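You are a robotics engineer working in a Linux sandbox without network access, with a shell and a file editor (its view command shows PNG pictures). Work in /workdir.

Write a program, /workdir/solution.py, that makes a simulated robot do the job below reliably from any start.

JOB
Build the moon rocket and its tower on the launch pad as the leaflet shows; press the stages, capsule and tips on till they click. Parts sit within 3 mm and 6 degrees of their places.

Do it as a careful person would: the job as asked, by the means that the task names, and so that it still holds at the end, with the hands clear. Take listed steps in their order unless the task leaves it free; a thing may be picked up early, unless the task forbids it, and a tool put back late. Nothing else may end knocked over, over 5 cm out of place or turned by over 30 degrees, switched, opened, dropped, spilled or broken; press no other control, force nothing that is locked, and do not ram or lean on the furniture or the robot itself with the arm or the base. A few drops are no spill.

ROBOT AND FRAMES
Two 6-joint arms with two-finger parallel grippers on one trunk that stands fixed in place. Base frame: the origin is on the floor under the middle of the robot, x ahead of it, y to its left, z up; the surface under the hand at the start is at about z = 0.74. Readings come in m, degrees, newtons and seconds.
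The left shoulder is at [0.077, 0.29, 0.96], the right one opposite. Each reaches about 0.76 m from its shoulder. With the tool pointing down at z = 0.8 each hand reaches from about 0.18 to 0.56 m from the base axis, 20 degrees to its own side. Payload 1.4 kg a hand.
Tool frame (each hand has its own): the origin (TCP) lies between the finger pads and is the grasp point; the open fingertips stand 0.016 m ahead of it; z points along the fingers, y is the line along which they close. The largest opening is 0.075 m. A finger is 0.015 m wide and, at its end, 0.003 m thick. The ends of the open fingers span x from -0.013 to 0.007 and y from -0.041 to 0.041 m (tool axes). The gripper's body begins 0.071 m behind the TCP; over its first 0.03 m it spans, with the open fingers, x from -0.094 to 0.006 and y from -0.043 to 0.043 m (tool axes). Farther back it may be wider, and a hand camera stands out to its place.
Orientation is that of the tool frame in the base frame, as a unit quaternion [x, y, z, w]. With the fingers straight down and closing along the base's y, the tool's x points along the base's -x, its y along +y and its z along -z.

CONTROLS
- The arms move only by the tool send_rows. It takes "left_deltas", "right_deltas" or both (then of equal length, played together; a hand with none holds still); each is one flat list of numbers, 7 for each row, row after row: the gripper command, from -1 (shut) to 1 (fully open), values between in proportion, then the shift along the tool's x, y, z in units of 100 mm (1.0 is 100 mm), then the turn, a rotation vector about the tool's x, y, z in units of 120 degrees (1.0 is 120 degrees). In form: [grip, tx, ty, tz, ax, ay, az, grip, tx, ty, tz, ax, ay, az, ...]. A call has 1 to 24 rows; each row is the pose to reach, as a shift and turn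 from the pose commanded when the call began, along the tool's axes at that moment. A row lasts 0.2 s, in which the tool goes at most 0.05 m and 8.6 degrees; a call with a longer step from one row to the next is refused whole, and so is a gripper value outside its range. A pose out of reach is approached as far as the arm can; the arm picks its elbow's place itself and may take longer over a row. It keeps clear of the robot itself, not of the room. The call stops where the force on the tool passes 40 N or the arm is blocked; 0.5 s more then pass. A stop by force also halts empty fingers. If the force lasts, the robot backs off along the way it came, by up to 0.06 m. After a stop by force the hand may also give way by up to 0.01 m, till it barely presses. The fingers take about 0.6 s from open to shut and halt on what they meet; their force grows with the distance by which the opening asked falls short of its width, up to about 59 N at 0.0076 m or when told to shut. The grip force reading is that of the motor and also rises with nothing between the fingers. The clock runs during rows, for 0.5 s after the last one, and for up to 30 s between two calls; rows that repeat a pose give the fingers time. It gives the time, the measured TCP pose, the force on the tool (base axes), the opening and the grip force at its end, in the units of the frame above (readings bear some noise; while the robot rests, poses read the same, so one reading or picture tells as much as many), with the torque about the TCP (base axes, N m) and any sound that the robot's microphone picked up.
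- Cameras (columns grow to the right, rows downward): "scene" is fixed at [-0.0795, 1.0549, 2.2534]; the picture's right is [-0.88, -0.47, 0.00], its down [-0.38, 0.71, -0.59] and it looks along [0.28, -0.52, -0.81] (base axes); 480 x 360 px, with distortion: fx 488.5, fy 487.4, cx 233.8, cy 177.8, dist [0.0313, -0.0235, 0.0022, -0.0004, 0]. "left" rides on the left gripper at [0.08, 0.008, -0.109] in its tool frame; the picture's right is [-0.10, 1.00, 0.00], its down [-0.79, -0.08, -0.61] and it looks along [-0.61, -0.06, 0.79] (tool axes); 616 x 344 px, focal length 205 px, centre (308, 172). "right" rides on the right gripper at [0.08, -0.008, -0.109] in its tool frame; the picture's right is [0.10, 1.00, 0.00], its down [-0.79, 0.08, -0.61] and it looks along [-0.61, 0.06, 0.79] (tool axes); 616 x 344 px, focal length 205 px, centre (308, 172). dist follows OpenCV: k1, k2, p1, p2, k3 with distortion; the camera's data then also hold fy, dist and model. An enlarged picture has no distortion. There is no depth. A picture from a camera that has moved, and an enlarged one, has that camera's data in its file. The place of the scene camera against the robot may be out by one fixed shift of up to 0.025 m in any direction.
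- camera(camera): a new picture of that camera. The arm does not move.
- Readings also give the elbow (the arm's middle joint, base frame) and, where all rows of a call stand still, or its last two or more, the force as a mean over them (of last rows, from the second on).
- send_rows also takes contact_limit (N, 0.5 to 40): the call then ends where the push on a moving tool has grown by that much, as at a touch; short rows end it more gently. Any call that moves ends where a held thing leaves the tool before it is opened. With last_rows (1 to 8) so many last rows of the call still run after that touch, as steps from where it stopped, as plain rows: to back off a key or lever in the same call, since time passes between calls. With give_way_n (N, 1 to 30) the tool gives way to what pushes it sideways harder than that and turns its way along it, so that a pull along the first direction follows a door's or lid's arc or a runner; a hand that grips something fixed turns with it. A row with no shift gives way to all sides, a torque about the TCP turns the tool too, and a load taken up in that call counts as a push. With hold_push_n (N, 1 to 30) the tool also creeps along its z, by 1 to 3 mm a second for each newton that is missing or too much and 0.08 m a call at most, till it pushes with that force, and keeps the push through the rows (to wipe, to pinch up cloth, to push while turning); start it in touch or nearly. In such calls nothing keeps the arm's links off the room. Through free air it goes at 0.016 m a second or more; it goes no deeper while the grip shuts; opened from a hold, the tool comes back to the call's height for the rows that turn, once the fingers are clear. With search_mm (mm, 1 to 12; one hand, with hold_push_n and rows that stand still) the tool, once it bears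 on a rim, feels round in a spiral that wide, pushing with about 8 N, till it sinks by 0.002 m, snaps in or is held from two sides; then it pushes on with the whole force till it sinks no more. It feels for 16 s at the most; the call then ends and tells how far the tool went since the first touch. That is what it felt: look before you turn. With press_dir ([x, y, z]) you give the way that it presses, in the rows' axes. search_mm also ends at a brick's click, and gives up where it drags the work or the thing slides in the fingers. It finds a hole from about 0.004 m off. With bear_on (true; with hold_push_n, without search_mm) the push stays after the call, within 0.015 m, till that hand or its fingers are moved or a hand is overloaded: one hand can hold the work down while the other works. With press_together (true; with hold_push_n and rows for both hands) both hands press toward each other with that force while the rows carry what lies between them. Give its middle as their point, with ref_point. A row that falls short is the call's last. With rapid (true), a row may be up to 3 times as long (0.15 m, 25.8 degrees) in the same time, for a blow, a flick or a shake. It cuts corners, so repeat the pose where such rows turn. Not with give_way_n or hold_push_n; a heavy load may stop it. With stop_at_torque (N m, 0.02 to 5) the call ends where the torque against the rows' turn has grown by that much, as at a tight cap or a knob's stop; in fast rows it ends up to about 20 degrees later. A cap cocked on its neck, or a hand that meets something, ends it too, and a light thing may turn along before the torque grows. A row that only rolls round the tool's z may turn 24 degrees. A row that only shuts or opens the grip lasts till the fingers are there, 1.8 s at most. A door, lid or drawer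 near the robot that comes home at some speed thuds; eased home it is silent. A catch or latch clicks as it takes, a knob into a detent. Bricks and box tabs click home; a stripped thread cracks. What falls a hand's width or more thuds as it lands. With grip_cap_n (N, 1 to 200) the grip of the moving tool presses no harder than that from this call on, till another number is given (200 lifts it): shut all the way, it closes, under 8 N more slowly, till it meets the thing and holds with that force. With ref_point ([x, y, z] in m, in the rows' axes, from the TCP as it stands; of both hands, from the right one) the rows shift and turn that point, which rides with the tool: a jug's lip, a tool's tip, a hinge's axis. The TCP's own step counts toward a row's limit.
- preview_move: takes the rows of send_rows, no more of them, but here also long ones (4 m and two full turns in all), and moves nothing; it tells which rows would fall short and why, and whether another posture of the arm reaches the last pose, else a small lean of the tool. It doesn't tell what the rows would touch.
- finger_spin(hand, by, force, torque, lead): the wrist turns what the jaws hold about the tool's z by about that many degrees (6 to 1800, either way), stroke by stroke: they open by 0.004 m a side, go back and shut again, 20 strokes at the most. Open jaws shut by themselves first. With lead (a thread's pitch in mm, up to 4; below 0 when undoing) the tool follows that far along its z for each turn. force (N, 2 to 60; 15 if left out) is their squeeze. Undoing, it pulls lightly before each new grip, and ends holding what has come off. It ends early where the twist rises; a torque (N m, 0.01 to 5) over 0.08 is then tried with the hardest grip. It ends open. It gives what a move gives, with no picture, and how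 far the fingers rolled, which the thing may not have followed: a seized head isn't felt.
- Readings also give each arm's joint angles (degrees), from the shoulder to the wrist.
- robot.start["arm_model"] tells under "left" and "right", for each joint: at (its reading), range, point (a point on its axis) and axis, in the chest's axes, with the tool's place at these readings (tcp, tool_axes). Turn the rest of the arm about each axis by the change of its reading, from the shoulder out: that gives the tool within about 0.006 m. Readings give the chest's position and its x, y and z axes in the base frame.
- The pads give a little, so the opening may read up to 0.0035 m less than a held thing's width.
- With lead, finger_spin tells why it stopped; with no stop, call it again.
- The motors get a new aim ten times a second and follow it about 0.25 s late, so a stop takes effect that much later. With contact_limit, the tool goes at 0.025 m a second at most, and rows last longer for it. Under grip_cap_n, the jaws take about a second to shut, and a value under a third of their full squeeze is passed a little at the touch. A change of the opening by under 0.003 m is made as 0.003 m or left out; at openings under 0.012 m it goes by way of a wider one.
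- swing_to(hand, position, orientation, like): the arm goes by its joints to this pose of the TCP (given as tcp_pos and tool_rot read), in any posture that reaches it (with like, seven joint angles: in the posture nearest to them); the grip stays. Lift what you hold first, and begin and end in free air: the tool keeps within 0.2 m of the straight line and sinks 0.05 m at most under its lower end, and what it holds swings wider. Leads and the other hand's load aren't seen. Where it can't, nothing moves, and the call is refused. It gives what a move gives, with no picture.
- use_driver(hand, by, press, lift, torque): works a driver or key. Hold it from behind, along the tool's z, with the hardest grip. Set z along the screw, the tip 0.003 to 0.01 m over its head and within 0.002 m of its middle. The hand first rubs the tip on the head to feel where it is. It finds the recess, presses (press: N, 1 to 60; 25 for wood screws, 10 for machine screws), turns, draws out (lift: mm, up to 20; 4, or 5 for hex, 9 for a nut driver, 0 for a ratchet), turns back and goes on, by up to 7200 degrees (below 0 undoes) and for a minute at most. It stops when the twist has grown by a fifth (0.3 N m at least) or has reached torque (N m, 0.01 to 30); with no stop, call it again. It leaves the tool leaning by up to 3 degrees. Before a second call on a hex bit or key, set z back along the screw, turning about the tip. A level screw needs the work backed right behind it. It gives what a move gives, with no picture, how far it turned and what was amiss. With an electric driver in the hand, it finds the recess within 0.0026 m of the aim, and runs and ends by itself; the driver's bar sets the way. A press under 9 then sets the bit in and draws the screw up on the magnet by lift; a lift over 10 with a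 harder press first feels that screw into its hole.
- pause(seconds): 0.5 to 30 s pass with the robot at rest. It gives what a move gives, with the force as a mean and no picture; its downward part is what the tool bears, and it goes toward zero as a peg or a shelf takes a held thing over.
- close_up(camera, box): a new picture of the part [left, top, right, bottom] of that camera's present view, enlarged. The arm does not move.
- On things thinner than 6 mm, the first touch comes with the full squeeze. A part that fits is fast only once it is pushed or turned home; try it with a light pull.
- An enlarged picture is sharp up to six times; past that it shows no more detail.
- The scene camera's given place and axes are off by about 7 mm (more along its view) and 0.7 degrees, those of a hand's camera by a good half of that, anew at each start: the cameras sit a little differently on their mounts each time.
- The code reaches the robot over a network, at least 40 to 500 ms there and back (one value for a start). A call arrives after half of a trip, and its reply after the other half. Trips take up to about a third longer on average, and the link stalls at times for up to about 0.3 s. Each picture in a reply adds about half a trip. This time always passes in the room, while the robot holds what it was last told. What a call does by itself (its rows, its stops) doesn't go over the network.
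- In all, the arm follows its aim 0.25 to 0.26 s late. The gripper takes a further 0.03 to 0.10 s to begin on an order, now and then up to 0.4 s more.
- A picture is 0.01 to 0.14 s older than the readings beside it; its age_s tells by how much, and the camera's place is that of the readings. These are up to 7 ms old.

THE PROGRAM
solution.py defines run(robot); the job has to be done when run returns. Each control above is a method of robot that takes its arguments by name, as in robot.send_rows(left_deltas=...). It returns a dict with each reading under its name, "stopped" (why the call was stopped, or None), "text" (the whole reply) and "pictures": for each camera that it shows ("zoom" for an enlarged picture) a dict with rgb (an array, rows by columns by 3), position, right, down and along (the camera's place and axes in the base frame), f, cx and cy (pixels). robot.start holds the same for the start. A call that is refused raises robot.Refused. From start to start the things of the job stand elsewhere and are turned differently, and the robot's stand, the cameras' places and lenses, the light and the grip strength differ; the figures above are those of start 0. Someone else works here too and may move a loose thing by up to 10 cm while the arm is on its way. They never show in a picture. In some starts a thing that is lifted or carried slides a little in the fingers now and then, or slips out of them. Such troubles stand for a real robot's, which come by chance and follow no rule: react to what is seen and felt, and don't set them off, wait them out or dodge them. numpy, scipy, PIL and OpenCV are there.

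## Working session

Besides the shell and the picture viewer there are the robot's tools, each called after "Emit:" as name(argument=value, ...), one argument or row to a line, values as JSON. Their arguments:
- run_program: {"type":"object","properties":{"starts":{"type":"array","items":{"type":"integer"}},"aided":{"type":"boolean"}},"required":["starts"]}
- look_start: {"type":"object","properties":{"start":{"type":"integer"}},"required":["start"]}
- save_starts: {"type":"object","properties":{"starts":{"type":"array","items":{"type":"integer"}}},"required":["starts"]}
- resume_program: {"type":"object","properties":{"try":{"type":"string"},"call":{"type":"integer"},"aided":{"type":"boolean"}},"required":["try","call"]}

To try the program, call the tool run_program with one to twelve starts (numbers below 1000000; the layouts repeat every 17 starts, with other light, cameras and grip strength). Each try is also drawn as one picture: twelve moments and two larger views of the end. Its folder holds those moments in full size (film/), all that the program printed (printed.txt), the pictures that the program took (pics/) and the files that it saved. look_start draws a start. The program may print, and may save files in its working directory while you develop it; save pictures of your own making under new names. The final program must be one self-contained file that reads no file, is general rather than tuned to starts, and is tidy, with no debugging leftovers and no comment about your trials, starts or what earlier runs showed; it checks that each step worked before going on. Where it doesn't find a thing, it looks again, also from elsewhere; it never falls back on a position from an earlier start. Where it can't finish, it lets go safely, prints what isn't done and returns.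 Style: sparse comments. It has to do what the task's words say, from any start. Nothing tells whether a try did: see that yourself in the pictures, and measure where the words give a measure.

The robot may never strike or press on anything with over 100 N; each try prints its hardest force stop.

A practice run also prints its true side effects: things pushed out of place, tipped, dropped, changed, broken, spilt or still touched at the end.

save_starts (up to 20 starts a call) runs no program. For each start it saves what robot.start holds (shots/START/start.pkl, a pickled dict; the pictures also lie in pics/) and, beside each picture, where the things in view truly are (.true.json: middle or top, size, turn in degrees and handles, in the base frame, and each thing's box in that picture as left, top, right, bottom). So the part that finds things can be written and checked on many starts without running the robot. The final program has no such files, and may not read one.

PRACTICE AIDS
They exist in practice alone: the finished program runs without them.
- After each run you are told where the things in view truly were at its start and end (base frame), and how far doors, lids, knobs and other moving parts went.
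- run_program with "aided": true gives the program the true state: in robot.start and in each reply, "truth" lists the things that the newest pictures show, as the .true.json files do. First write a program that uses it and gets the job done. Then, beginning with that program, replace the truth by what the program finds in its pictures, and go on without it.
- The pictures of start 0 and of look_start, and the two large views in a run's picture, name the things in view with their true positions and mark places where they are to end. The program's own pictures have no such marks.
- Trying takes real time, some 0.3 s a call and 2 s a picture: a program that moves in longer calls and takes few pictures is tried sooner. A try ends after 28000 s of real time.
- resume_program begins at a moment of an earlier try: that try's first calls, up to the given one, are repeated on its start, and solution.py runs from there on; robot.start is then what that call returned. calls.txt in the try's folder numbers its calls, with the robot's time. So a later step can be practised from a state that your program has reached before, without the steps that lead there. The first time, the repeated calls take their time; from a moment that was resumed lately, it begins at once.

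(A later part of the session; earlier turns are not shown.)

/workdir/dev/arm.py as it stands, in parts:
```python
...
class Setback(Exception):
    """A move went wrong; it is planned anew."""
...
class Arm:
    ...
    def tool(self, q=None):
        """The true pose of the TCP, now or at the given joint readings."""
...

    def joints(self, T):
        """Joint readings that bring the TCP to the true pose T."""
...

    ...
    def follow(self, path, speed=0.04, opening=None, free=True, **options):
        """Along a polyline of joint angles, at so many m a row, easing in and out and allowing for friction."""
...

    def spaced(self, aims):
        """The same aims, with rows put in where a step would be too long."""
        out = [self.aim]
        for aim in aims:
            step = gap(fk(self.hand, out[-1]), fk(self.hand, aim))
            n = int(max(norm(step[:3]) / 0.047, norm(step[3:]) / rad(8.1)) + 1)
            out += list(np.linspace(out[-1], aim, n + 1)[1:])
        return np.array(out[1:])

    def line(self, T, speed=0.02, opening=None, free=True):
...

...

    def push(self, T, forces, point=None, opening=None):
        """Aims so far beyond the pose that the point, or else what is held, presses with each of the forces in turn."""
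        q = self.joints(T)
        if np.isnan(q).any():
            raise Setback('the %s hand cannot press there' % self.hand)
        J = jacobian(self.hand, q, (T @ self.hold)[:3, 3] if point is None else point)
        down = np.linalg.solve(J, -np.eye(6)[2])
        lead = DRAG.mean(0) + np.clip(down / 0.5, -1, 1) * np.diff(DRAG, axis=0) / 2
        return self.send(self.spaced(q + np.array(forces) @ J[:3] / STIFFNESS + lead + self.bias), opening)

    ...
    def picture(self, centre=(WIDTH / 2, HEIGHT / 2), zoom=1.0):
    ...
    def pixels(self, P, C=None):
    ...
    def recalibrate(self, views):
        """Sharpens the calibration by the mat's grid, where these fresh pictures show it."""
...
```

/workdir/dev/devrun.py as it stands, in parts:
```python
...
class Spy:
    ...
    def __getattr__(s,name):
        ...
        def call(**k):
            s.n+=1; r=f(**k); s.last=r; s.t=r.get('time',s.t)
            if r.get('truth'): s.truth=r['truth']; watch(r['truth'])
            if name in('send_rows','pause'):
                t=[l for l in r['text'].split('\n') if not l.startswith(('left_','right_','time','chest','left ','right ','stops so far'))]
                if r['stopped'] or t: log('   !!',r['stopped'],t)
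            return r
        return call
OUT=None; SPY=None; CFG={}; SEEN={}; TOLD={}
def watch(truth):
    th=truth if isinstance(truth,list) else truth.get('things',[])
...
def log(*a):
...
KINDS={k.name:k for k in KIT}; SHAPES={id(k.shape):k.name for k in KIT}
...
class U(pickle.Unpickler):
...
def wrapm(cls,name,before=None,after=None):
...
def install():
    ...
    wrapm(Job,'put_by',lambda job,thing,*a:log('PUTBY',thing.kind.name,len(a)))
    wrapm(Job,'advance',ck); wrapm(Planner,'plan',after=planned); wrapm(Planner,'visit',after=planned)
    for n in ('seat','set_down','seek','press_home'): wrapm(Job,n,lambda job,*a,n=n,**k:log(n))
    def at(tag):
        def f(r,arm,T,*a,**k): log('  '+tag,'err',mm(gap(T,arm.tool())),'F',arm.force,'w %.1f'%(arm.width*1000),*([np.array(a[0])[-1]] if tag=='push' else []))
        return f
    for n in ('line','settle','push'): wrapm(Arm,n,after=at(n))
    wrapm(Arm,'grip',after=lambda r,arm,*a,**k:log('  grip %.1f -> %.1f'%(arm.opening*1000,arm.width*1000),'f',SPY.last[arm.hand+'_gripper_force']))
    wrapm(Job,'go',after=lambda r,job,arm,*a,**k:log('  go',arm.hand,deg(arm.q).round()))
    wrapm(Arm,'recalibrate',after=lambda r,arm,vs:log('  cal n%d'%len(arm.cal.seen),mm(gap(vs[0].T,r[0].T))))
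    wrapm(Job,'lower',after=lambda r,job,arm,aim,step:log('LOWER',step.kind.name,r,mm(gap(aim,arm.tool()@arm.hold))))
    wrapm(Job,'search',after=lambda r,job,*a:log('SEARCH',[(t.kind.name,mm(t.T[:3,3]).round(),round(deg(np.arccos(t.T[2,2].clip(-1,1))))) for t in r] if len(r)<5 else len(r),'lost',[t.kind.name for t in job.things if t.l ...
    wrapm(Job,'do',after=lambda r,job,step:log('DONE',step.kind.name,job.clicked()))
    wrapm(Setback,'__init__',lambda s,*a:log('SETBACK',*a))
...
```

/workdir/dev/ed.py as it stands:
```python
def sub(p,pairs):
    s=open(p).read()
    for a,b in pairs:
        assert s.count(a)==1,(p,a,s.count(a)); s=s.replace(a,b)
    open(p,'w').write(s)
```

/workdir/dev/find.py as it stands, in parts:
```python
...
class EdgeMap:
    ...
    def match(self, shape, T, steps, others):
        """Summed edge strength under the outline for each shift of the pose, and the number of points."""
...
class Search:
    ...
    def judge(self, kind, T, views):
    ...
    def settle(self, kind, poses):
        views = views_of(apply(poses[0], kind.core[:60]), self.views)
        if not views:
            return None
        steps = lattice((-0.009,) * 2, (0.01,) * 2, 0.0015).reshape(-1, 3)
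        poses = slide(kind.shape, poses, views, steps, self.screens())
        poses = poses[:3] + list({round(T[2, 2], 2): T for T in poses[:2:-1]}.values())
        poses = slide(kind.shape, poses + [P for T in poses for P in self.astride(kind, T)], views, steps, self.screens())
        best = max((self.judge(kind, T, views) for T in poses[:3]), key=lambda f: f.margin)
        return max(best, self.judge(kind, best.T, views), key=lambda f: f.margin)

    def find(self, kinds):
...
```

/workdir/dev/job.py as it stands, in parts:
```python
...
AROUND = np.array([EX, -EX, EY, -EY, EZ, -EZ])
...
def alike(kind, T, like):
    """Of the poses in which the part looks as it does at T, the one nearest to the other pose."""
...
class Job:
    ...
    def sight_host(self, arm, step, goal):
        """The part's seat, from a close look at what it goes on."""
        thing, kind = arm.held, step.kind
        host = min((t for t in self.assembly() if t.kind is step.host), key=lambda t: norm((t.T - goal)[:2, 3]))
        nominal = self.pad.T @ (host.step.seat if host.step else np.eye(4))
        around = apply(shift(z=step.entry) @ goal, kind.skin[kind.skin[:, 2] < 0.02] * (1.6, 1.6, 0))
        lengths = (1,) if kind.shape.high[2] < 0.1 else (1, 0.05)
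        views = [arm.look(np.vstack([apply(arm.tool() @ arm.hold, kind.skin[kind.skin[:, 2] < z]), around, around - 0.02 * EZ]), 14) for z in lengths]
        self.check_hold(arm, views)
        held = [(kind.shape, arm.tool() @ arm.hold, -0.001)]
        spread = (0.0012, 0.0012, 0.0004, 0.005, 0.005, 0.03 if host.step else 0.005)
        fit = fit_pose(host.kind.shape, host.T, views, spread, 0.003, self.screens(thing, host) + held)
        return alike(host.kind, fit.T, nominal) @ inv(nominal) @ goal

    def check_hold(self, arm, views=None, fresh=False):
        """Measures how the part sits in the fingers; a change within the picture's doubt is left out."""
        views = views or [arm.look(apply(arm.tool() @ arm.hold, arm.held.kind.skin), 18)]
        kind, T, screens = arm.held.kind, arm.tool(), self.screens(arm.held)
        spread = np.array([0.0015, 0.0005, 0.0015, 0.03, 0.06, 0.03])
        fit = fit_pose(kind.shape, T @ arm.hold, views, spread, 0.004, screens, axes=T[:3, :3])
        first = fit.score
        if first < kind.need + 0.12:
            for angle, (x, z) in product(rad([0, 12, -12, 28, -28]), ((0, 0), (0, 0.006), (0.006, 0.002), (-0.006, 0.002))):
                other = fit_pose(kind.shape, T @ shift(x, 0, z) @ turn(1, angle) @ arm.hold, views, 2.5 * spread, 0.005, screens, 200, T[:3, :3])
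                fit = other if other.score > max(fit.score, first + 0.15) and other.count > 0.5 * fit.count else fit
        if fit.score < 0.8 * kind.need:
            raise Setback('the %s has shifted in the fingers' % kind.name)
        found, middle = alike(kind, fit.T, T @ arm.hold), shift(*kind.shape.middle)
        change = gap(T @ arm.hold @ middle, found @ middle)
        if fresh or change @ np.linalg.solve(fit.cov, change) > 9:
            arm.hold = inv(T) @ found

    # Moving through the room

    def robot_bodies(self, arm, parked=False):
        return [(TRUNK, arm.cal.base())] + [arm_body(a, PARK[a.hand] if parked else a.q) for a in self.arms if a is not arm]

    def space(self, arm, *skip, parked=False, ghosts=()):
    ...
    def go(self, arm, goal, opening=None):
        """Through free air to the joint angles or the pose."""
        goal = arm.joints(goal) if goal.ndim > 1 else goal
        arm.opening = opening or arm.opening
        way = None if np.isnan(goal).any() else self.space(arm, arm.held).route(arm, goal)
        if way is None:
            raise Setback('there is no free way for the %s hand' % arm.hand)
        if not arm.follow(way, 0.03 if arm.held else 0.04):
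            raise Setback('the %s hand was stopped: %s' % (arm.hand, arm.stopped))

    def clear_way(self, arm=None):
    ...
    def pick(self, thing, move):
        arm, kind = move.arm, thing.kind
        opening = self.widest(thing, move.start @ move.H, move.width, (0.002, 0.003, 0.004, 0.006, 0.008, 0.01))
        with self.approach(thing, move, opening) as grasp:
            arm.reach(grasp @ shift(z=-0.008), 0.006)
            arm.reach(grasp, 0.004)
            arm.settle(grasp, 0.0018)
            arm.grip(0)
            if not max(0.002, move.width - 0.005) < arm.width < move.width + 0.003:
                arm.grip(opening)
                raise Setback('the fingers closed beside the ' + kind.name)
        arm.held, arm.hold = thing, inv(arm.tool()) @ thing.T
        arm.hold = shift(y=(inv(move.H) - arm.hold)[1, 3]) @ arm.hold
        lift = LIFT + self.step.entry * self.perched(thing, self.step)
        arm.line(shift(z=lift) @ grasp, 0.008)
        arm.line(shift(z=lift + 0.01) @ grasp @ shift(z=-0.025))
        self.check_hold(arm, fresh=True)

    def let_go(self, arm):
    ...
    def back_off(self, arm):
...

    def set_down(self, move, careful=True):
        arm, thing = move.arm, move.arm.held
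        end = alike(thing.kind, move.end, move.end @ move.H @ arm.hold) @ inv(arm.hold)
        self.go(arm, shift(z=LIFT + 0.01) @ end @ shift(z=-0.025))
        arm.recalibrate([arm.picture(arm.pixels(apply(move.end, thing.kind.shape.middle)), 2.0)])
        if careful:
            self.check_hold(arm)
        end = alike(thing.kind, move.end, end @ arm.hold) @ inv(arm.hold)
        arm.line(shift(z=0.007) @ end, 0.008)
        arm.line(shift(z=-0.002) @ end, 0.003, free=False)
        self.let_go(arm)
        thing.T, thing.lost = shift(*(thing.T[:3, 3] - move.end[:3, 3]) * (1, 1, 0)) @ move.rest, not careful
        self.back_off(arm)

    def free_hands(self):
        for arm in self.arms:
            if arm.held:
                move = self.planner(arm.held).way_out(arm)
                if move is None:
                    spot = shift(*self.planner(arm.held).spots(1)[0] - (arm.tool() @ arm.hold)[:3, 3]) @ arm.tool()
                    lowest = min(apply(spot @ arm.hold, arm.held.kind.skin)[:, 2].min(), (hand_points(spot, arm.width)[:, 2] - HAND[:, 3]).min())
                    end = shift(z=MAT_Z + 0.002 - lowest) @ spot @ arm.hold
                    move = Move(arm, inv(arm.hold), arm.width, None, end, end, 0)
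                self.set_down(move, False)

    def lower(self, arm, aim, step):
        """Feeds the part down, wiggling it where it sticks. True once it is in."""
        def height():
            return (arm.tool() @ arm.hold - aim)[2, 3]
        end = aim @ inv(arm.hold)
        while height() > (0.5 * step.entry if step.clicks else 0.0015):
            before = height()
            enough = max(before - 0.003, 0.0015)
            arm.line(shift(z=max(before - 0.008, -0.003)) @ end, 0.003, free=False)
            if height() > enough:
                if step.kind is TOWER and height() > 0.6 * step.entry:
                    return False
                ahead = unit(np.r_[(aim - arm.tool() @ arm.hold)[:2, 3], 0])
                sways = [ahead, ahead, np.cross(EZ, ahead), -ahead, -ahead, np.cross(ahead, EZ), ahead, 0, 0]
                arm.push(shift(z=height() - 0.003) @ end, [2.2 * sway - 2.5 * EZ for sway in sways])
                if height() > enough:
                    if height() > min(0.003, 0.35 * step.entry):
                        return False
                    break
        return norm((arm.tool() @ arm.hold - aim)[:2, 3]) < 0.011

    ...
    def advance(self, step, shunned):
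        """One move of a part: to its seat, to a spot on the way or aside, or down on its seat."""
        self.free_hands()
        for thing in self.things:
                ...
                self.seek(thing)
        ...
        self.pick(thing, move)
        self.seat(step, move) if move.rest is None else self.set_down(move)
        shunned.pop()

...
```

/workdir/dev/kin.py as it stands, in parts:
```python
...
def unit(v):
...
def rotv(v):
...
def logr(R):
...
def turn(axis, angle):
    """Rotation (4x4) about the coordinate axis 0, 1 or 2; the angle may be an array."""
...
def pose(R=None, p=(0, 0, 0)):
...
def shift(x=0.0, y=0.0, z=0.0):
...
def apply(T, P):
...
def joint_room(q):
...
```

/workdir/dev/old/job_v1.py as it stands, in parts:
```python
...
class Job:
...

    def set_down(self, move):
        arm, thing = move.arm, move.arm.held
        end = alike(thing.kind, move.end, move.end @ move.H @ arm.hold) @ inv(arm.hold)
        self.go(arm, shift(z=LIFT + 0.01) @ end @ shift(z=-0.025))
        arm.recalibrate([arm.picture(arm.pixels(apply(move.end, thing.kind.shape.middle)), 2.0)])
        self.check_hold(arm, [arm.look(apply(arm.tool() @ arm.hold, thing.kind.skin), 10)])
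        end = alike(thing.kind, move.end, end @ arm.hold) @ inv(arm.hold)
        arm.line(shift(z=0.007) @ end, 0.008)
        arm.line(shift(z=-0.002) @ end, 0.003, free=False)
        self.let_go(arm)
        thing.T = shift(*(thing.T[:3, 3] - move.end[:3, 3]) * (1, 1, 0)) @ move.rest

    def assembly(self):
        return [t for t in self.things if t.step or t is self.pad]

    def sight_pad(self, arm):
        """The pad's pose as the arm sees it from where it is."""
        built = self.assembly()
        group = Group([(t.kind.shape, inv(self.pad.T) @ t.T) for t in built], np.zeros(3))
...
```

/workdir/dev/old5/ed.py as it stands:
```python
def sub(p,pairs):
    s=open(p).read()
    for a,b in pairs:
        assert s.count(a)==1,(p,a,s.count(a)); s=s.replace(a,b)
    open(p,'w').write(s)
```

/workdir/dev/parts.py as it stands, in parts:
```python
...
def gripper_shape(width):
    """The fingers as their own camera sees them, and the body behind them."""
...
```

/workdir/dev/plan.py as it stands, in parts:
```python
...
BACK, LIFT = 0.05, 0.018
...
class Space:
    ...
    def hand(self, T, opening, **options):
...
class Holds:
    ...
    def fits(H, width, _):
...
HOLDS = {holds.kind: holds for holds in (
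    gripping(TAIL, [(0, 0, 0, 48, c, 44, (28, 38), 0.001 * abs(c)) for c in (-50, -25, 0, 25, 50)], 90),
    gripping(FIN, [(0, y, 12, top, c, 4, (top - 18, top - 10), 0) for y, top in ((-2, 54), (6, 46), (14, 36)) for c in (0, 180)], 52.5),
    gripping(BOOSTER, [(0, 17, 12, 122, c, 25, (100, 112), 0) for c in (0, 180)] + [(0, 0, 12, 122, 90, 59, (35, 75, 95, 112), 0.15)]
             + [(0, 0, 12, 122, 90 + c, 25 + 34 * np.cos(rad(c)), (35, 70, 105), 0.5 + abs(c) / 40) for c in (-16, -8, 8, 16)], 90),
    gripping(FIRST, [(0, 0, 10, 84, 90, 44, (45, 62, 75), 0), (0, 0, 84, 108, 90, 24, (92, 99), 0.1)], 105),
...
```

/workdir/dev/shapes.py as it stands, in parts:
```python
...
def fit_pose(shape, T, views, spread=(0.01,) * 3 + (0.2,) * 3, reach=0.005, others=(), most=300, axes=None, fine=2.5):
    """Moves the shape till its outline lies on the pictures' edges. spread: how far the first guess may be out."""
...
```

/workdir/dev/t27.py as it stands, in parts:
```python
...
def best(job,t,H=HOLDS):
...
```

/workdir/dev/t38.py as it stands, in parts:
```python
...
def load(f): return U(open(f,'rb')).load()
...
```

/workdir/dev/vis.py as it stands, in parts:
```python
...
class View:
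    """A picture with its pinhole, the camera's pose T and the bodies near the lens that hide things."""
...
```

```bash
cd /workdir; ls runs/037_start42/pics | sed -n '1,4p;70,84p' | tr '\n' ' '; f=$(ls runs/037_start42/pics/*.json | grep -v true | sed -n 70p); cat $f | cut -c1-600; sed -n 1,60p dev/tools.py; ls runs/037_start42/ck runs/037_start38/ck | tr '\n' ' '
```

```text
000_left.json 000_left.png 000_right.json 000_right.png 060_zoom.png 064_zoom.json 064_zoom.png 065_zoom.json 065_zoom.png 066_zoom.json 066_zoom.png 067_zoom.json 067_zoom.png 071_zoom.json 071_zoom.png 072_zoom.json 072_zoom.png 073_zoom.json 073_zoom.png {"position": [0.2639, 0.3942, 0.8906], "right": [0.0887, 0.9958, 0.0237], "down": [0.5758, -0.0707, 0.8145], "along": [0.8128, -0.0587, -0.5796], "f": 813.3, "cx": 331.0, "cy": 343.1, "age_s": 0.015}
from vis import *
import pickle,time,sys
sys.path.insert(0,'/workdir')
from mont import mont
np.set_printoptions(precision=2,suppress=True,linewidth=170)
def ortho(v,x0,x1,y0,y1,z,res):
    X,Y=np.meshgrid(np.arange(x1,x0,-res),np.arange(y1,y0,-res),indexing='ij')
    uv=v.project(np.stack([X,Y,X*0+z],-1)).astype(np.float32)
    return cv2.remap(v.rgb,uv[...,0],uv[...,1],cv2.INTER_CUBIC)[:,:,::-1].copy()
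def gridlines(im,x0,x1,y0,y1,res,step=0.1):
    for x in np.arange(np.ceil(x0/step)*step,x1,step):
        r=int(round((x1-x)/res)); cv2.line(im,(0,r),(im.shape[1],r),(255,0,255),1); cv2.putText(im,'%.2f'%x,(2,r-2),0,0.4,(255,0,0),1)
    for y in np.arange(np.ceil(y0/step)*step,y1,step):
        c=int(round((y1-y)/res)); cv2.line(im,(c,0),(c,im.shape[0]),(255,0,255),1); cv2.putText(im,'%.2f'%y,(c+2,12),0,0.4,(255,0,0),1)
    return im
def plane_view(v,F,u0,u1,w0,w1,res,step=0.01,gamma=0.7,lines=True):
    """rectify on the x-z plane of frame F: x to the right, z up"""
    U,W=np.meshgrid(np.arange(u0,u1,res),np.arange(w1,w0,-res))
    uv=v.project(apply(F,np.stack([U,U*0,W],-1))).astype(np.float32)
    im=cv2.remap(v.rgb,uv[...,0],uv[...,1],cv2.INTER_CUBIC)[:,:,::-1]
    im=np.ascontiguousarray((255*(im/255.)**gamma).astype(np.uint8)); o=im.copy()
    for x in np.arange(np.ceil(u0/step)*step,u1,step):
        c=int(round((x-u0)/res)); cv2.line(o,(c,0),(c,im.shape[0] if lines else 8),(255,0,255),1); cv2.putText(im,'%g'%round(x*1000),(c+1,10),0,0.35,(255,0,0),1)
    for z in np.arange(np.ceil(w0/step)*step,w1,step):
        r=int(round((w1-z)/res)); cv2.line(o,(0,r),(im.shape[1] if lines else 8,r),(255,0,255),1); cv2.putText(im,'%g'%round(z*1000),(1,r-1),0,0.35,(255,0,0),1)
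    return cv2.addWeighted(im,0.7,o,0.3,0)
from shapes import *
def draw(v,items,scale=1,gamma=0.8,others=()):
    im=np.ascontiguousarray((255*(v.rgb[:,:,::-1]/255.)**gamma).astype(np.uint8))
    if scale!=1: im=cv2.resize(im,None,fx=scale,fy=scale,interpolation=cv2.INTER_CUBIC)
    for k,(s,T) in enumerate(items):
        P,D=visible_outline(s,T,v,list(others)+[o for j,o in enumerate(items) if j!=k],1500)
        for p in (v.project(apply(T,P))+0.5)*scale-0.5: cv2.circle(im,(int(p[0]*16),int(p[1]*16)),10,(255,0,255),-1,cv2.LINE_AA,4)
    return im
runs/037_start38/ck: 1027.pkl 107.pkl 140.pkl 175.pkl 200.pkl 251.pkl 284.pkl 322.pkl 346.pkl 381.pkl 442.pkl 478.pkl 494.pkl 516.pkl 553.pkl 572.pkl 597.pkl 631.pkl 650.pkl 655.pkl 700.pkl 734.pkl 75.pkl 755.pkl 778.pkl 812.pkl 849.pkl 884.pkl 921.pkl 955.pkl 990.pkl  runs/037_start42/ck: 107.pkl 142.pkl 174.pkl 264.pkl 316.pkl 322.pkl 456.pkl 480.pkl 514.pkl 544.pkl 582.pkl 589.pkl 596.pkl 603.pkl 610.pkl 617.pkl 625.pkl 632.pkl 639.pkl 646.pkl 657.pkl 669.pkl 676.pkl 683.pkl 76.pkl 
```

```bash
cd /workdir/dev; python3 - <<'E'
from ed import sub
sub('job.py',[
("""        fit = fit_pose(kind.shape, T @ arm.hold, views, spread, 0.004, screens, axes=T[:3, :3])
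        first = fit.score
        if first < kind.need + 0.12:
            for angle, (x, z) in product(rad([0, 12, -12, 28, -28]), ((0, 0), (0, 0.006), (0.006, 0.002), (-0.006, 0.002))):
                other = fit_pose(kind.shape, T @ shift(x, 0, z) @ turn(1, angle) @ arm.hold, views, 2.5 * spread, 0.005, screens, 200, T[:3, :3])
                fit = other if other.score > max(fit.score, first + 0.15) and other.count > 0.5 * fit.count else fit
        if fit.score < 0.8 * kind.need:
""","""        fit = first = fit_pose(kind.shape, T @ arm.hold, views, spread, 0.004, screens, axes=T[:3, :3])
        down = unit(T[2, :3] * (-1, 0, -1))
        slides = [down * s for s in np.arange(0, 0.01 + 0.4 * kind.shape.radius, 0.005)]
        for angle, slide in product(rad([0, 8, -8, 16, -16, 28, -28]), slides + [*0.006 * AROUND[[0, 1, 4]]]):
            if fit.score < (0.58 if angle else 0.7):
                other = fit_pose(kind.shape, T @ shift(*slide) @ turn(1, angle) @ arm.hold, views, 2.5 * spread, 0.005, screens, axes=T[:3, :3])
                fit = other if other.score > max(fit.score, first.score + 0.12) and other.count > 0.5 * first.count else fit
        if fit.score < 0.8 * kind.need:
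""")])
E
cat > t37.py <<'E'
import os; os.environ['OMP_NUM_THREADS']=os.environ['OPENBLAS_NUM_THREADS']='1'
import sys,glob,json,re,time
import devrun,tools
from job import *
import job as J
np.set_printoptions(precision=1,suppress=True,linewidth=200)
num=lambda s:np.array([float(x) for x in re.findall(r'-?\d+\.?\d*',s)])
def cases(run):
    d='/workdir/runs/'+run; cks=sorted(int(os.path.basename(f)[:-4]) for f in glob.glob(d+'/ck/*'))
    pics=sorted(glob.glob(d+'/pics/*_*.png')); small=np.array([cv2.resize((cv2.imread(p)/255.)**.8,(16,9),interpolation=cv2.INTER_AREA) for p in pics])
    last=-1
    for l in open(d+'/trace.txt'):
        if ' PLAN ' in l and 'H[' in l: plan=l
        g=re.match(r'\s*(\d+)\s+grip 0.0 -> ([\d.]+)',l)
        if g: w=float(g.group(2))/1000
        m=re.match(r'\s*(\d+)\s+fit (\w+) (.*?) sc ([\d.]+) n (\d+) d \[(.*?)\] sd \[.*?\] true \[(.*?)\] y(\S+) t(\S+)',l)
        if m and m.group(2)=='measure': base=num(m.group(7))
        if m and m.group(2)=='check_hold' and int(m.group(1))!=last:
            last=n=int(m.group(1)); name=m.group(3)
            ov=cv2.resize(cv2.imread(glob.glob(d+'/ov/%04d_check_hold*.jpg'%n)[0])/255.,(16,9),interpolation=cv2.INTER_AREA)
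            yield d,n,name,plan,w,pics[np.argmin(np.abs(small-ov).mean((1,2,3)))],max(c for c in cks if c<=n),(num(m.group(7))+num(m.group(6))[:3]-base)[2],float(m.group(4))
for run in sys.argv[1:]:
  for d,n,name,plan,w,pic,ck,dz,sc in cases(run):
    job=devrun.U(open(d+'/ck/%d.pkl'%ck,'rb')).load()
    arm=job.arms[' right ' in plan]; kind=devrun.KINDS[name]; hs=HOLDS[kind]
    j=json.load(open(pic[:-4]+'.json')); j['rgb']=cv2.imread(pic)[:,:,::-1]
    C=pose(np.array([j['right'],j['down'],j['along']]).T,j['position']); C[:3,:3]=rotv(logr(C[:3,:3]))
    v=View(j,C,arm.cast); T=C@inv(arm.eye); v.near=[(gripper_shape(w),T,-0.0015)]
    arm.tool=lambda q=None:T; arm.held=[t for t in job.things if t.kind is kind][0]; job.screens=lambda *a:[]
    Ht=num(plan.split('H[')[1]); cand=np.nonzero(norm(hs.H[:,:3,3]*1000-Ht,axis=1)<0.15)[0]
    if len(cand)>1:
        cand=cand[[np.argmax([fit_pose(kind.shape,T@inv(hs.H[k]),[v],(0.002,)*3+(0.03,)*3,0.004).score-abs(hs.width[k]-w)*50 for k in cand])]]
    arm.hold=h0=inv(hs.H[cand[0]]); t0=time.time(); fits=[]
    def spy(*a,**k): fits.append(fit_pose(*a,**k)); return fits[-1]
    J.fit_pose=spy
    try: job.check_hold(arm,[v],True); ok=''
    except Setback: ok='SETBACK'
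    M=shift(*kind.shape.middle); e=gap(T@h0@M,T@arm.hold@M)
    if len(fits)>1 and (abs(dz)>2.4 or max(f.score for f in fits)>fits[0].score+0.12 or ok):
        print(run,n,name,'true dz %.0f'%dz,'old sc %.2f'%sc,'first %.2f best %.2f'%(fits[0].score,max(f.score for f in fits)),len(fits),'found',e[:3]*1000,deg(e[3:]),ok,'%.1fs'%(time.time()-t0),flush=True)
E
(python3 t37.py 037_start38 037_start42 037_start29 > /tmp/a.txt 2>&1 & python3 t37.py 037_start43 037_start30 037_start31 >/tmp/b.txt 2>&1; wait); cat /tmp/a.txt /tmp/b.txt | cut -c1-170 | head -70
```

```text
037_start38 192 booster pair true dz -34 old sc 0.26 first 0.26 best 0.58 13 found [-0.6 -2.  -7.4] [-15.6   2.1   0.9]  0.2s
037_start38 195 booster pair true dz -23 old sc 0.48 first 0.34 best 0.66 18 found [ -0.1   1.9 -34.5] [-13.8   3.4   0.7]  0.2s
037_start38 302 booster pair true dz 0 old sc 0.78 first 0.44 best 0.67 12 found [ 5.2 -0.1  3.3] [-0.9 -4.8 -0.2]  0.1s
037_start38 305 booster pair true dz -1 old sc 0.76 first 0.38 best 0.76 11 found [ 8.1 -1.5  8.1] [-0.   1.1  0.1]  0.1s
037_start38 310 booster pair true dz -1 old sc 0.75 first 0.28 best 0.71 11 found [ 5.7 -1.   5.7] [-0.9 -2.3  0.3]  0.1s
037_start38 369 first stage true dz -1 old sc 0.85 first 0.12 best 0.22 71 found [0. 0. 0.] [0. 0. 0.] SETBACK 0.8s
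037_start38 534 booster tip true dz -0 old sc 0.91 first 0.42 best 0.90 2 found [ 2.  -2.8  3.2] [-0.6 -0.3  0.2]  0.0s
037_start38 538 booster tip true dz 1 old sc 0.87 first 0.43 best 0.84 4 found [ 0.4  2.1 -4.6] [1.1 0.  0. ]  0.0s
037_start38 542 booster tip true dz 1 old sc 0.82 first 0.28 best 0.82 2 found [ 0.5  2.8 -3.3] [0.7 0.1 0. ]  0.0s
037_start42 188 booster pair true dz -19 old sc 0.37 first 0.37 best 0.73 5 found [ -0.1  -0.5 -16.1] [ 0.1 -0.3  0.1]  0.1s
037_start42 191 booster pair true dz -17 old sc 0.43 first 0.44 best 0.76 5 found [  1.4  -0.3 -16.3] [-0.1 -0.2 -0.1]  0.1s
037_start42 196 booster pair true dz -17 old sc 0.46 first 0.45 best 0.47 78 found [-0.4  0.3  1.2] [-0.2 -0.1  0. ]  1.0s
037_start42 203 booster pair true dz -17 old sc 0.48 first 0.35 best 0.49 78 found [-1.8  0.3  3.5] [0.  4.7 0.6]  1.0s
037_start42 210 booster pair true dz -18 old sc 0.45 first 0.33 best 0.47 78 found [-2.   0.4  6.3] [ 0.3  5.9 -0.2]  1.0s
037_start42 217 booster pair true dz -18 old sc 0.49 first 0.31 best 0.52 78 found [-2.9  0.5  5.7] [0.3 7.4 0.1]  0.9s
037_start42 224 booster pair true dz -17 old sc 0.50 first 0.30 best 0.50 78 found [ -3.2  -0.1 -22.4] [ 0.4  7.5 -1.6]  1.0s
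037_start42 231 booster pair true dz -16 old sc 0.49 first 0.25 best 0.50 78 found [-4.3  0.4  4.2] [ 0.3  9.2 -0. ]  1.0s
037_start42 238 booster pair true dz -17 old sc 0.53 first 0.26 best 0.56 78 found [ -4.8   0.2 -10.1] [ 0.6 11.4 -0.8]  1.0s
037_start42 245 booster pair true dz -16 old sc 0.53 first 0.29 best 0.55 78 found [-5.8  0.3 -9. ] [ 0.6 13.4 -0.1]  1.0s
037_start42 252 booster pair true dz -16 old sc 0.52 first 0.25 best 0.54 78 found [-6.   0.3 -8.8] [ 0.8 15.2 -0.2]  0.9s
037_start42 259 booster pair true dz -16 old sc 0.56 first 0.24 best 0.52 78 found [-6.8  0.4 -5.4] [ 0.9 17.4 -0.1]  1.0s
037_start42 308 booster pair true dz -0 old sc 0.12 first 0.10 best 0.40 78 found [-3.6 -5.3  2.1] [-1.9 -0.2 -5.9]  1.1s
037_start42 312 booster pair true dz 0 old sc 0.71 first 0.12 best 0.71 2 found [3.  1.  6.5] [-4.3 -4.8 -1.9]  0.0s
037_start42 537 booster pair true dz 0 old sc 0.74 first 0.53 best 0.71 11 found [-0.4  0.6  3.1] [ 1.8  0.5 -0.3]  0.2s
037_start29 193 booster pair true dz -0 old sc 0.74 first 0.63 best 0.75 2 found [0.3 0.1 5.8] [-0.1  1.  -0.1]  0.0s
037_start29 233 booster pair true dz 1 old sc 0.71 first 0.62 best 0.76 2 found [0.4 3.1 4.6] [ 3.7 -0.8 -0.2]  0.0s
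037_start29 307 first stage true dz -0 old sc 0.79 first 0.35 best 0.79 2 found [ 0.5 -0.4  5.2] [ 0.1 -0.1  0. ]  0.0s
037_start29 310 first stage true dz -1 old sc 0.80 first 0.32 best 0.80 2 found [0.8 0.1 5. ] [0.1 0.1 0. ]  0.0s
037_start29 316 first stage true dz -1 old sc 0.76 first 0.11 best 0.20 71 found [0. 0. 0.] [0. 0. 0.] SETBACK 0.8s
037_start29 905 launch tower true dz 1 old sc 0.89 first 0.67 best 0.80 4 found [ 2.9  1.  -9.9] [ 0.7 -2.7  0.7]  0.0s
037_start43 128 fin true dz -1 old sc 0.80 first 0.49 best 0.80 2 found [0.4 3.3 0.3] [-4.1  0.5  0. ]  0.0s
037_start43 133 fin true dz -4 old sc 0.66 first 0.39 best 0.68 10 found [ 0.5  3.8 -1.4] [-7.6  0.6  0. ]  0.1s
037_start43 144 fin true dz -2 old sc 0.73 first 0.43 best 0.75 3 found [ 0.3  3.5 -3.2] [-6.1  0.6  0. ]  0.0s
037_start43 154 fin true dz -3 old sc 0.75 first 0.44 best 0.74 3 found [ 0.3  3.3 -3.1] [-6.8  0.6 -0.1]  0.0s
037_start43 164 fin true dz -3 old sc 0.74 first 0.43 best 0.73 3 found [ 0.3  3.3 -3.1] [-6.7  0.6  0.1]  0.0s
037_start43 174 fin true dz -3 old sc 0.72 first 0.43 best 0.71 3 found [ 0.2  3.3 -3.3] [-6.8  0.7 -0.1]  0.0s
037_start43 184 fin true dz -3 old sc 0.73 first 0.42 best 0.74 8 found [ 0.5  3.8 -1.4] [-7.8  0.7  0.1]  0.1s
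037_start43 194 fin true dz -3 old sc 0.72 first 0.44 best 0.71 8 found [ 0.4  3.9 -1.1] [-8.1  0.8  0.1]  0.1s
037_start43 204 fin true dz -3 old sc 0.74 first 0.43 best 0.73 3 found [ 0.2  2.9 -4. ] [-6.7  0.5  0.3]  0.0s
037_start43 213 fin true dz -2 old sc 0.75 first 0.44 best 0.77 8 found [ 0.4  4.  -1.5] [-7.3  0.7  0.1]  0.1s
037_start43 224 fin true dz -3 old sc 0.71 first 0.49 best 0.72 8 found [ 0.4  2.8 -1.1] [-7.5  0.7  0.1]  0.1s
037_start43 526 booster pair true dz -0 old sc 0.68 first 0.22 best 0.25 78 found [0. 0. 0.] [0. 0. 0.] SETBACK 1.0s
037_start43 557 first stage true dz -6 old sc 0.18 first 0.21 best 0.74 2 found [ 1.7  0.7 -6.7] [2.6 0.1 0.6]  0.0s
037_start43 604 first stage true dz -8 old sc 0.43 first 0.37 best 0.82 3 found [ 0.7  0.2 -7.1] [0.2 1.2 0. ]  0.0s
037_start43 610 first stage true dz -0 old sc 0.73 first 0.14 best 0.23 71 found [0. 0. 0.] [0. 0. 0.] SETBACK 0.8s
037_start43 872 booster tip true dz 1 old sc 0.88 first 0.21 best 0.89 2 found [-1.8  2.9 -3.6] [ 2.1  1.7 -0. ]  0.0s
037_start43 875 booster tip true dz 1 old sc 0.76 first 0.24 best 0.78 2 found [-2.9  0.4 -3.8] [-0.2  2.5  0.1]  0.0s
037_start43 880 booster tip true dz 1 old sc 0.75 first 0.27 best 0.76 2 found [-3.   0.5 -3.7] [-0.3  2.1  0. ]  0.0s
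037_start31 409 booster tip true dz 0 old sc 0.80 first 0.12 best 0.80 7 found [ 4.4 -0.5  3.7] [-0.2 -1.3  0.7]  0.1s
037_start31 413 booster tip true dz 1 old sc 0.85 first 0.13 best 0.84 7 found [ 3.5 -2.6  3.7] [-0.7 -0.8  0.7]  0.1s
```

```bash
cd /workdir/dev; python3 - <<'E'
from ed import sub
sub('job.py',[
("""        for angle, slide in product(rad([0, 8, -8, 16, -16, 28, -28]), slides + [*0.006 * AROUND[[0, 1, 4]]]):
            if fit.score < (0.58 if angle else 0.7):
""","""        for angles in ((0,), (8, -8, 16, -16, 28, -28)):
            for angle, slide in product(rad(angles), slides + [*0.006 * AROUND[[0, 1, 4]]]) if fit.score < 0.7 else ():
"""),
("""        \"\"\"Measures how the part sits in the fingers; a change within the picture's doubt is left out.\"\"\"""",
 """        \"\"\"Measures how the part sits in the fingers, where it may have slid; a change within the picture's doubt is left out.\"\"\""""),
("""    def set_down(self, move, careful=True):
        arm, thing = move.arm, move.arm.held
        end = alike(thing.kind, move.end, move.end @ move.H @ arm.hold) @ inv(arm.hold)
        self.go(arm, shift(z=LIFT + 0.01) @ end @ shift(z=-0.025))
        arm.recalibrate([arm.picture(arm.pixels(apply(move.end, thing.kind.shape.middle)), 2.0)])
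        if careful:
            self.check_hold(arm)
        end = alike(thing.kind, move.end, end @ arm.hold) @ inv(arm.hold)
        arm.line(shift(z=0.007) @ end, 0.008)
        arm.line(shift(z=-0.002) @ end, 0.003, free=False)
        self.let_go(arm)
        thing.T, thing.lost = shift(*(thing.T[:3, 3] - move.end[:3, 3]) * (1, 1, 0)) @ move.rest, not careful
        self.back_off(arm)
""","""    def set_down(self, move):
        arm, thing = move.arm, move.arm.held
        end = alike(thing.kind, move.end, move.end @ move.H @ arm.hold) @ inv(arm.hold)
        self.go(arm, shift(z=LIFT + 0.01) @ end @ shift(z=-0.025))
        arm.recalibrate([arm.picture(arm.pixels(apply(move.end, thing.kind.shape.middle)), 2.0)])
        seen = self.check_hold(arm)
        if seen:
            end = alike(thing.kind, move.end, end @ arm.hold) @ inv(arm.hold)
            if self.space(None, thing).hand(end[None], arm.width + 0.001, floor=1)[0] < -0.003 or not joint_room(arm.joints(end)) > 0:
                raise Setback('the %s cannot be set down as it sits in the fingers' % thing.kind.name)
            arm.line(shift(z=0.007) @ end, 0.008)
            arm.line(shift(z=-0.002) @ end, 0.003, free=False)
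        else:
            arm.feel_down(end, 0.028)
        self.let_go(arm)
        thing.T, thing.lost = shift(*(thing.T[:3, 3] - move.end[:3, 3]) * (1, 1, 0)) @ move.rest, not seen
        self.back_off(arm)
"""),
("""        if fit.score < 0.8 * kind.need:
            raise Setback('the %s has shifted in the fingers' % kind.name)
""","""        if fit.score < 0.8 * kind.need:
            return False
"""),
("""            arm.hold = inv(T) @ found
""","""            arm.hold = inv(T) @ found
        return True

    def assure_hold(self, arm, views=None, fresh=False):
        if not self.check_hold(arm, views, fresh):
            raise Setback('the %s has shifted in the fingers' % arm.held.kind.name)
"""),
("        self.check_hold(arm, views)\n","        self.assure_hold(arm, views)\n"),
("        self.check_hold(arm, fresh=True)\n","        self.assure_hold(arm, fresh=True)\n"),
("        self.check_hold(arm)\n        goal","        self.assure_hold(arm)\n        goal"),
("self.set_down(move, False)","self.set_down(move)"),
("if height() > min(0.003, 0.35 * step.entry):","if height() > min(0.006, 0.35 * step.entry):"),
("""        if not arm.follow(way, 0.03 if arm.held else 0.04):
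            raise Setback('the %s hand was stopped: %s' % (arm.hand, arm.stopped))
""","""        if not arm.travel(way):
            raise Setback('the %s hand was stopped: %s' % (arm.hand, arm.stopped))
"""),
])
sub('arm.py',[("""    def spaced(self, aims):""","""    def travel(self, way):
        \"\"\"Through free air. Ending well off means that the robot's aim is not the one kept here.\"\"\"
        done = self.follow(way, 0.03 if self.held else 0.04)
        if done and np.abs(way[-1] - self.q).max() > rad(1.6):
            self.aim, self.doubt = self.aim - 0.8 * (way[-1] - self.q), 1.0
            done = self.follow(way[-1:], 0.02)
        return done

    def spaced(self, aims):"""),
("""    def push(self, T, forces""","""    def feel_down(self, T, height):
        \"\"\"Lowers the hand toward the pose till it is held back, then eases off.\"\"\"
        for z in np.arange(height, -0.012, -0.006):
            self.line(shift(z=z) @ T, 0.004, free=False)
            above = (self.tool() - T)[2, 3]
            if above > z + 0.006:
                return self.line(shift(z=above - 0.002) @ T, 0.003, free=False)

    def push(self, T, forces""")])
sub('find.py',[("""        return max(best, self.judge(kind, best.T, views), key=lambda f: f.margin)
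""","""        middle = shift(*apply(best.T, kind.shape.middle))
        again = [best.T] + [middle @ turn(2, np.pi) @ inv(middle) @ best.T] * (best.T[2, 2] < 0.9)
        return max(best, *(self.judge(kind, T, views) for T in again), key=lambda f: f.margin)
""")])
sub('devrun.py',[("""                if r['stopped'] or t: log('   !!',r['stopped'],t)
""","""                if r['stopped'] or t: log('   !!',r['stopped'],t)
                for l in r['text'].split('\\n'):
                    if l.startswith(('left','right')) and l[:18] not in TOLD and not l.split(':')[0] in r: TOLD[l[:18]]=1; log('   ??',l[:200])
"""),("    wrapm(Job,'go',","    wrapm(Arm,'travel',after=lambda r,arm,way:arm.doubt==0.5 and log('AIM off',arm.hand,deg(way[-1]-arm.q)))\n    wrapm(Job,'go',")])
E
grep -n "def free_hands" -A12 job.py; python3 -c "import devrun"; grep -h -E '  go ' /workdir/runs/037_start31/trace.txt | grep -E '\[ ?5[0-9]\. -[12][0-9]\. 11|\[-1[0-9]\. -2' | sort -k3 | awk '{$1="";print}' | sort | uniq -c | head
```

```text
328:    def free_hands(self):
329-        for arm in self.arms:
330-            if arm.held:
331-                move = self.planner(arm.held).way_out(arm)
332-                if move is None:
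333-                    spot = shift(*self.planner(arm.held).spots(1)[0] - (arm.tool() @ arm.hold)[:3, 3]) @ arm.tool()
334-                    lowest = min(apply(spot @ arm.hold, arm.held.kind.skin)[:, 2].min(), (hand_points(spot, arm.width)[:, 2] - HAND[:, 3]).min())
335-                    end = shift(z=MAT_Z + 0.002 - lowest) @ spot @ arm.hold
336-                    move = Move(arm, inv(arm.hold), arm.width, None, end, end, 0)
337-                self.set_down(move)
338-
339-    def lower(self, arm, aim, step):
340-        """Feeds the part down, wiggling it where it sticks. True once it is in."""
      1  go left [ 50. -20. 114. 50. -0. -0.]
      2  go left [ 50. -20. 114. 50. 0. 0.]
      1  go left [ 50. -20. 114. 51. 0. 0.]
      1  go left [ 50. -20. 115. 50. -0. 0.]
      2  go left [ 50. -20. 115. 50. 0. 0.]
      1  go left [ 50. -21. 115. 50. -0. 0.]
      1  go right [-11. -26. 120. 55. 0. 1.]
      1  go right [-12. -26. 120. 55. -0. -0.]
      3  go right [-12. -26. 120. 55. -0. 0.]
      1  go right [-12. -26. 120. 55. 0. -0.]
```

```bash
cd /workdir/dev; python3 - <<'E'
from ed import sub
sub('arm.py',[("""        if done and np.abs(way[-1] - self.q).max() > rad(1.6):
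""","""        off = gap(self.tool(), self.tool(way[-1]))
        if done and (norm(off[:3]) > 0.013 or norm(off[3:]) > rad(1.5)):
""")])
E
python3 -c "import devrun"
```

```text
(no output)
```

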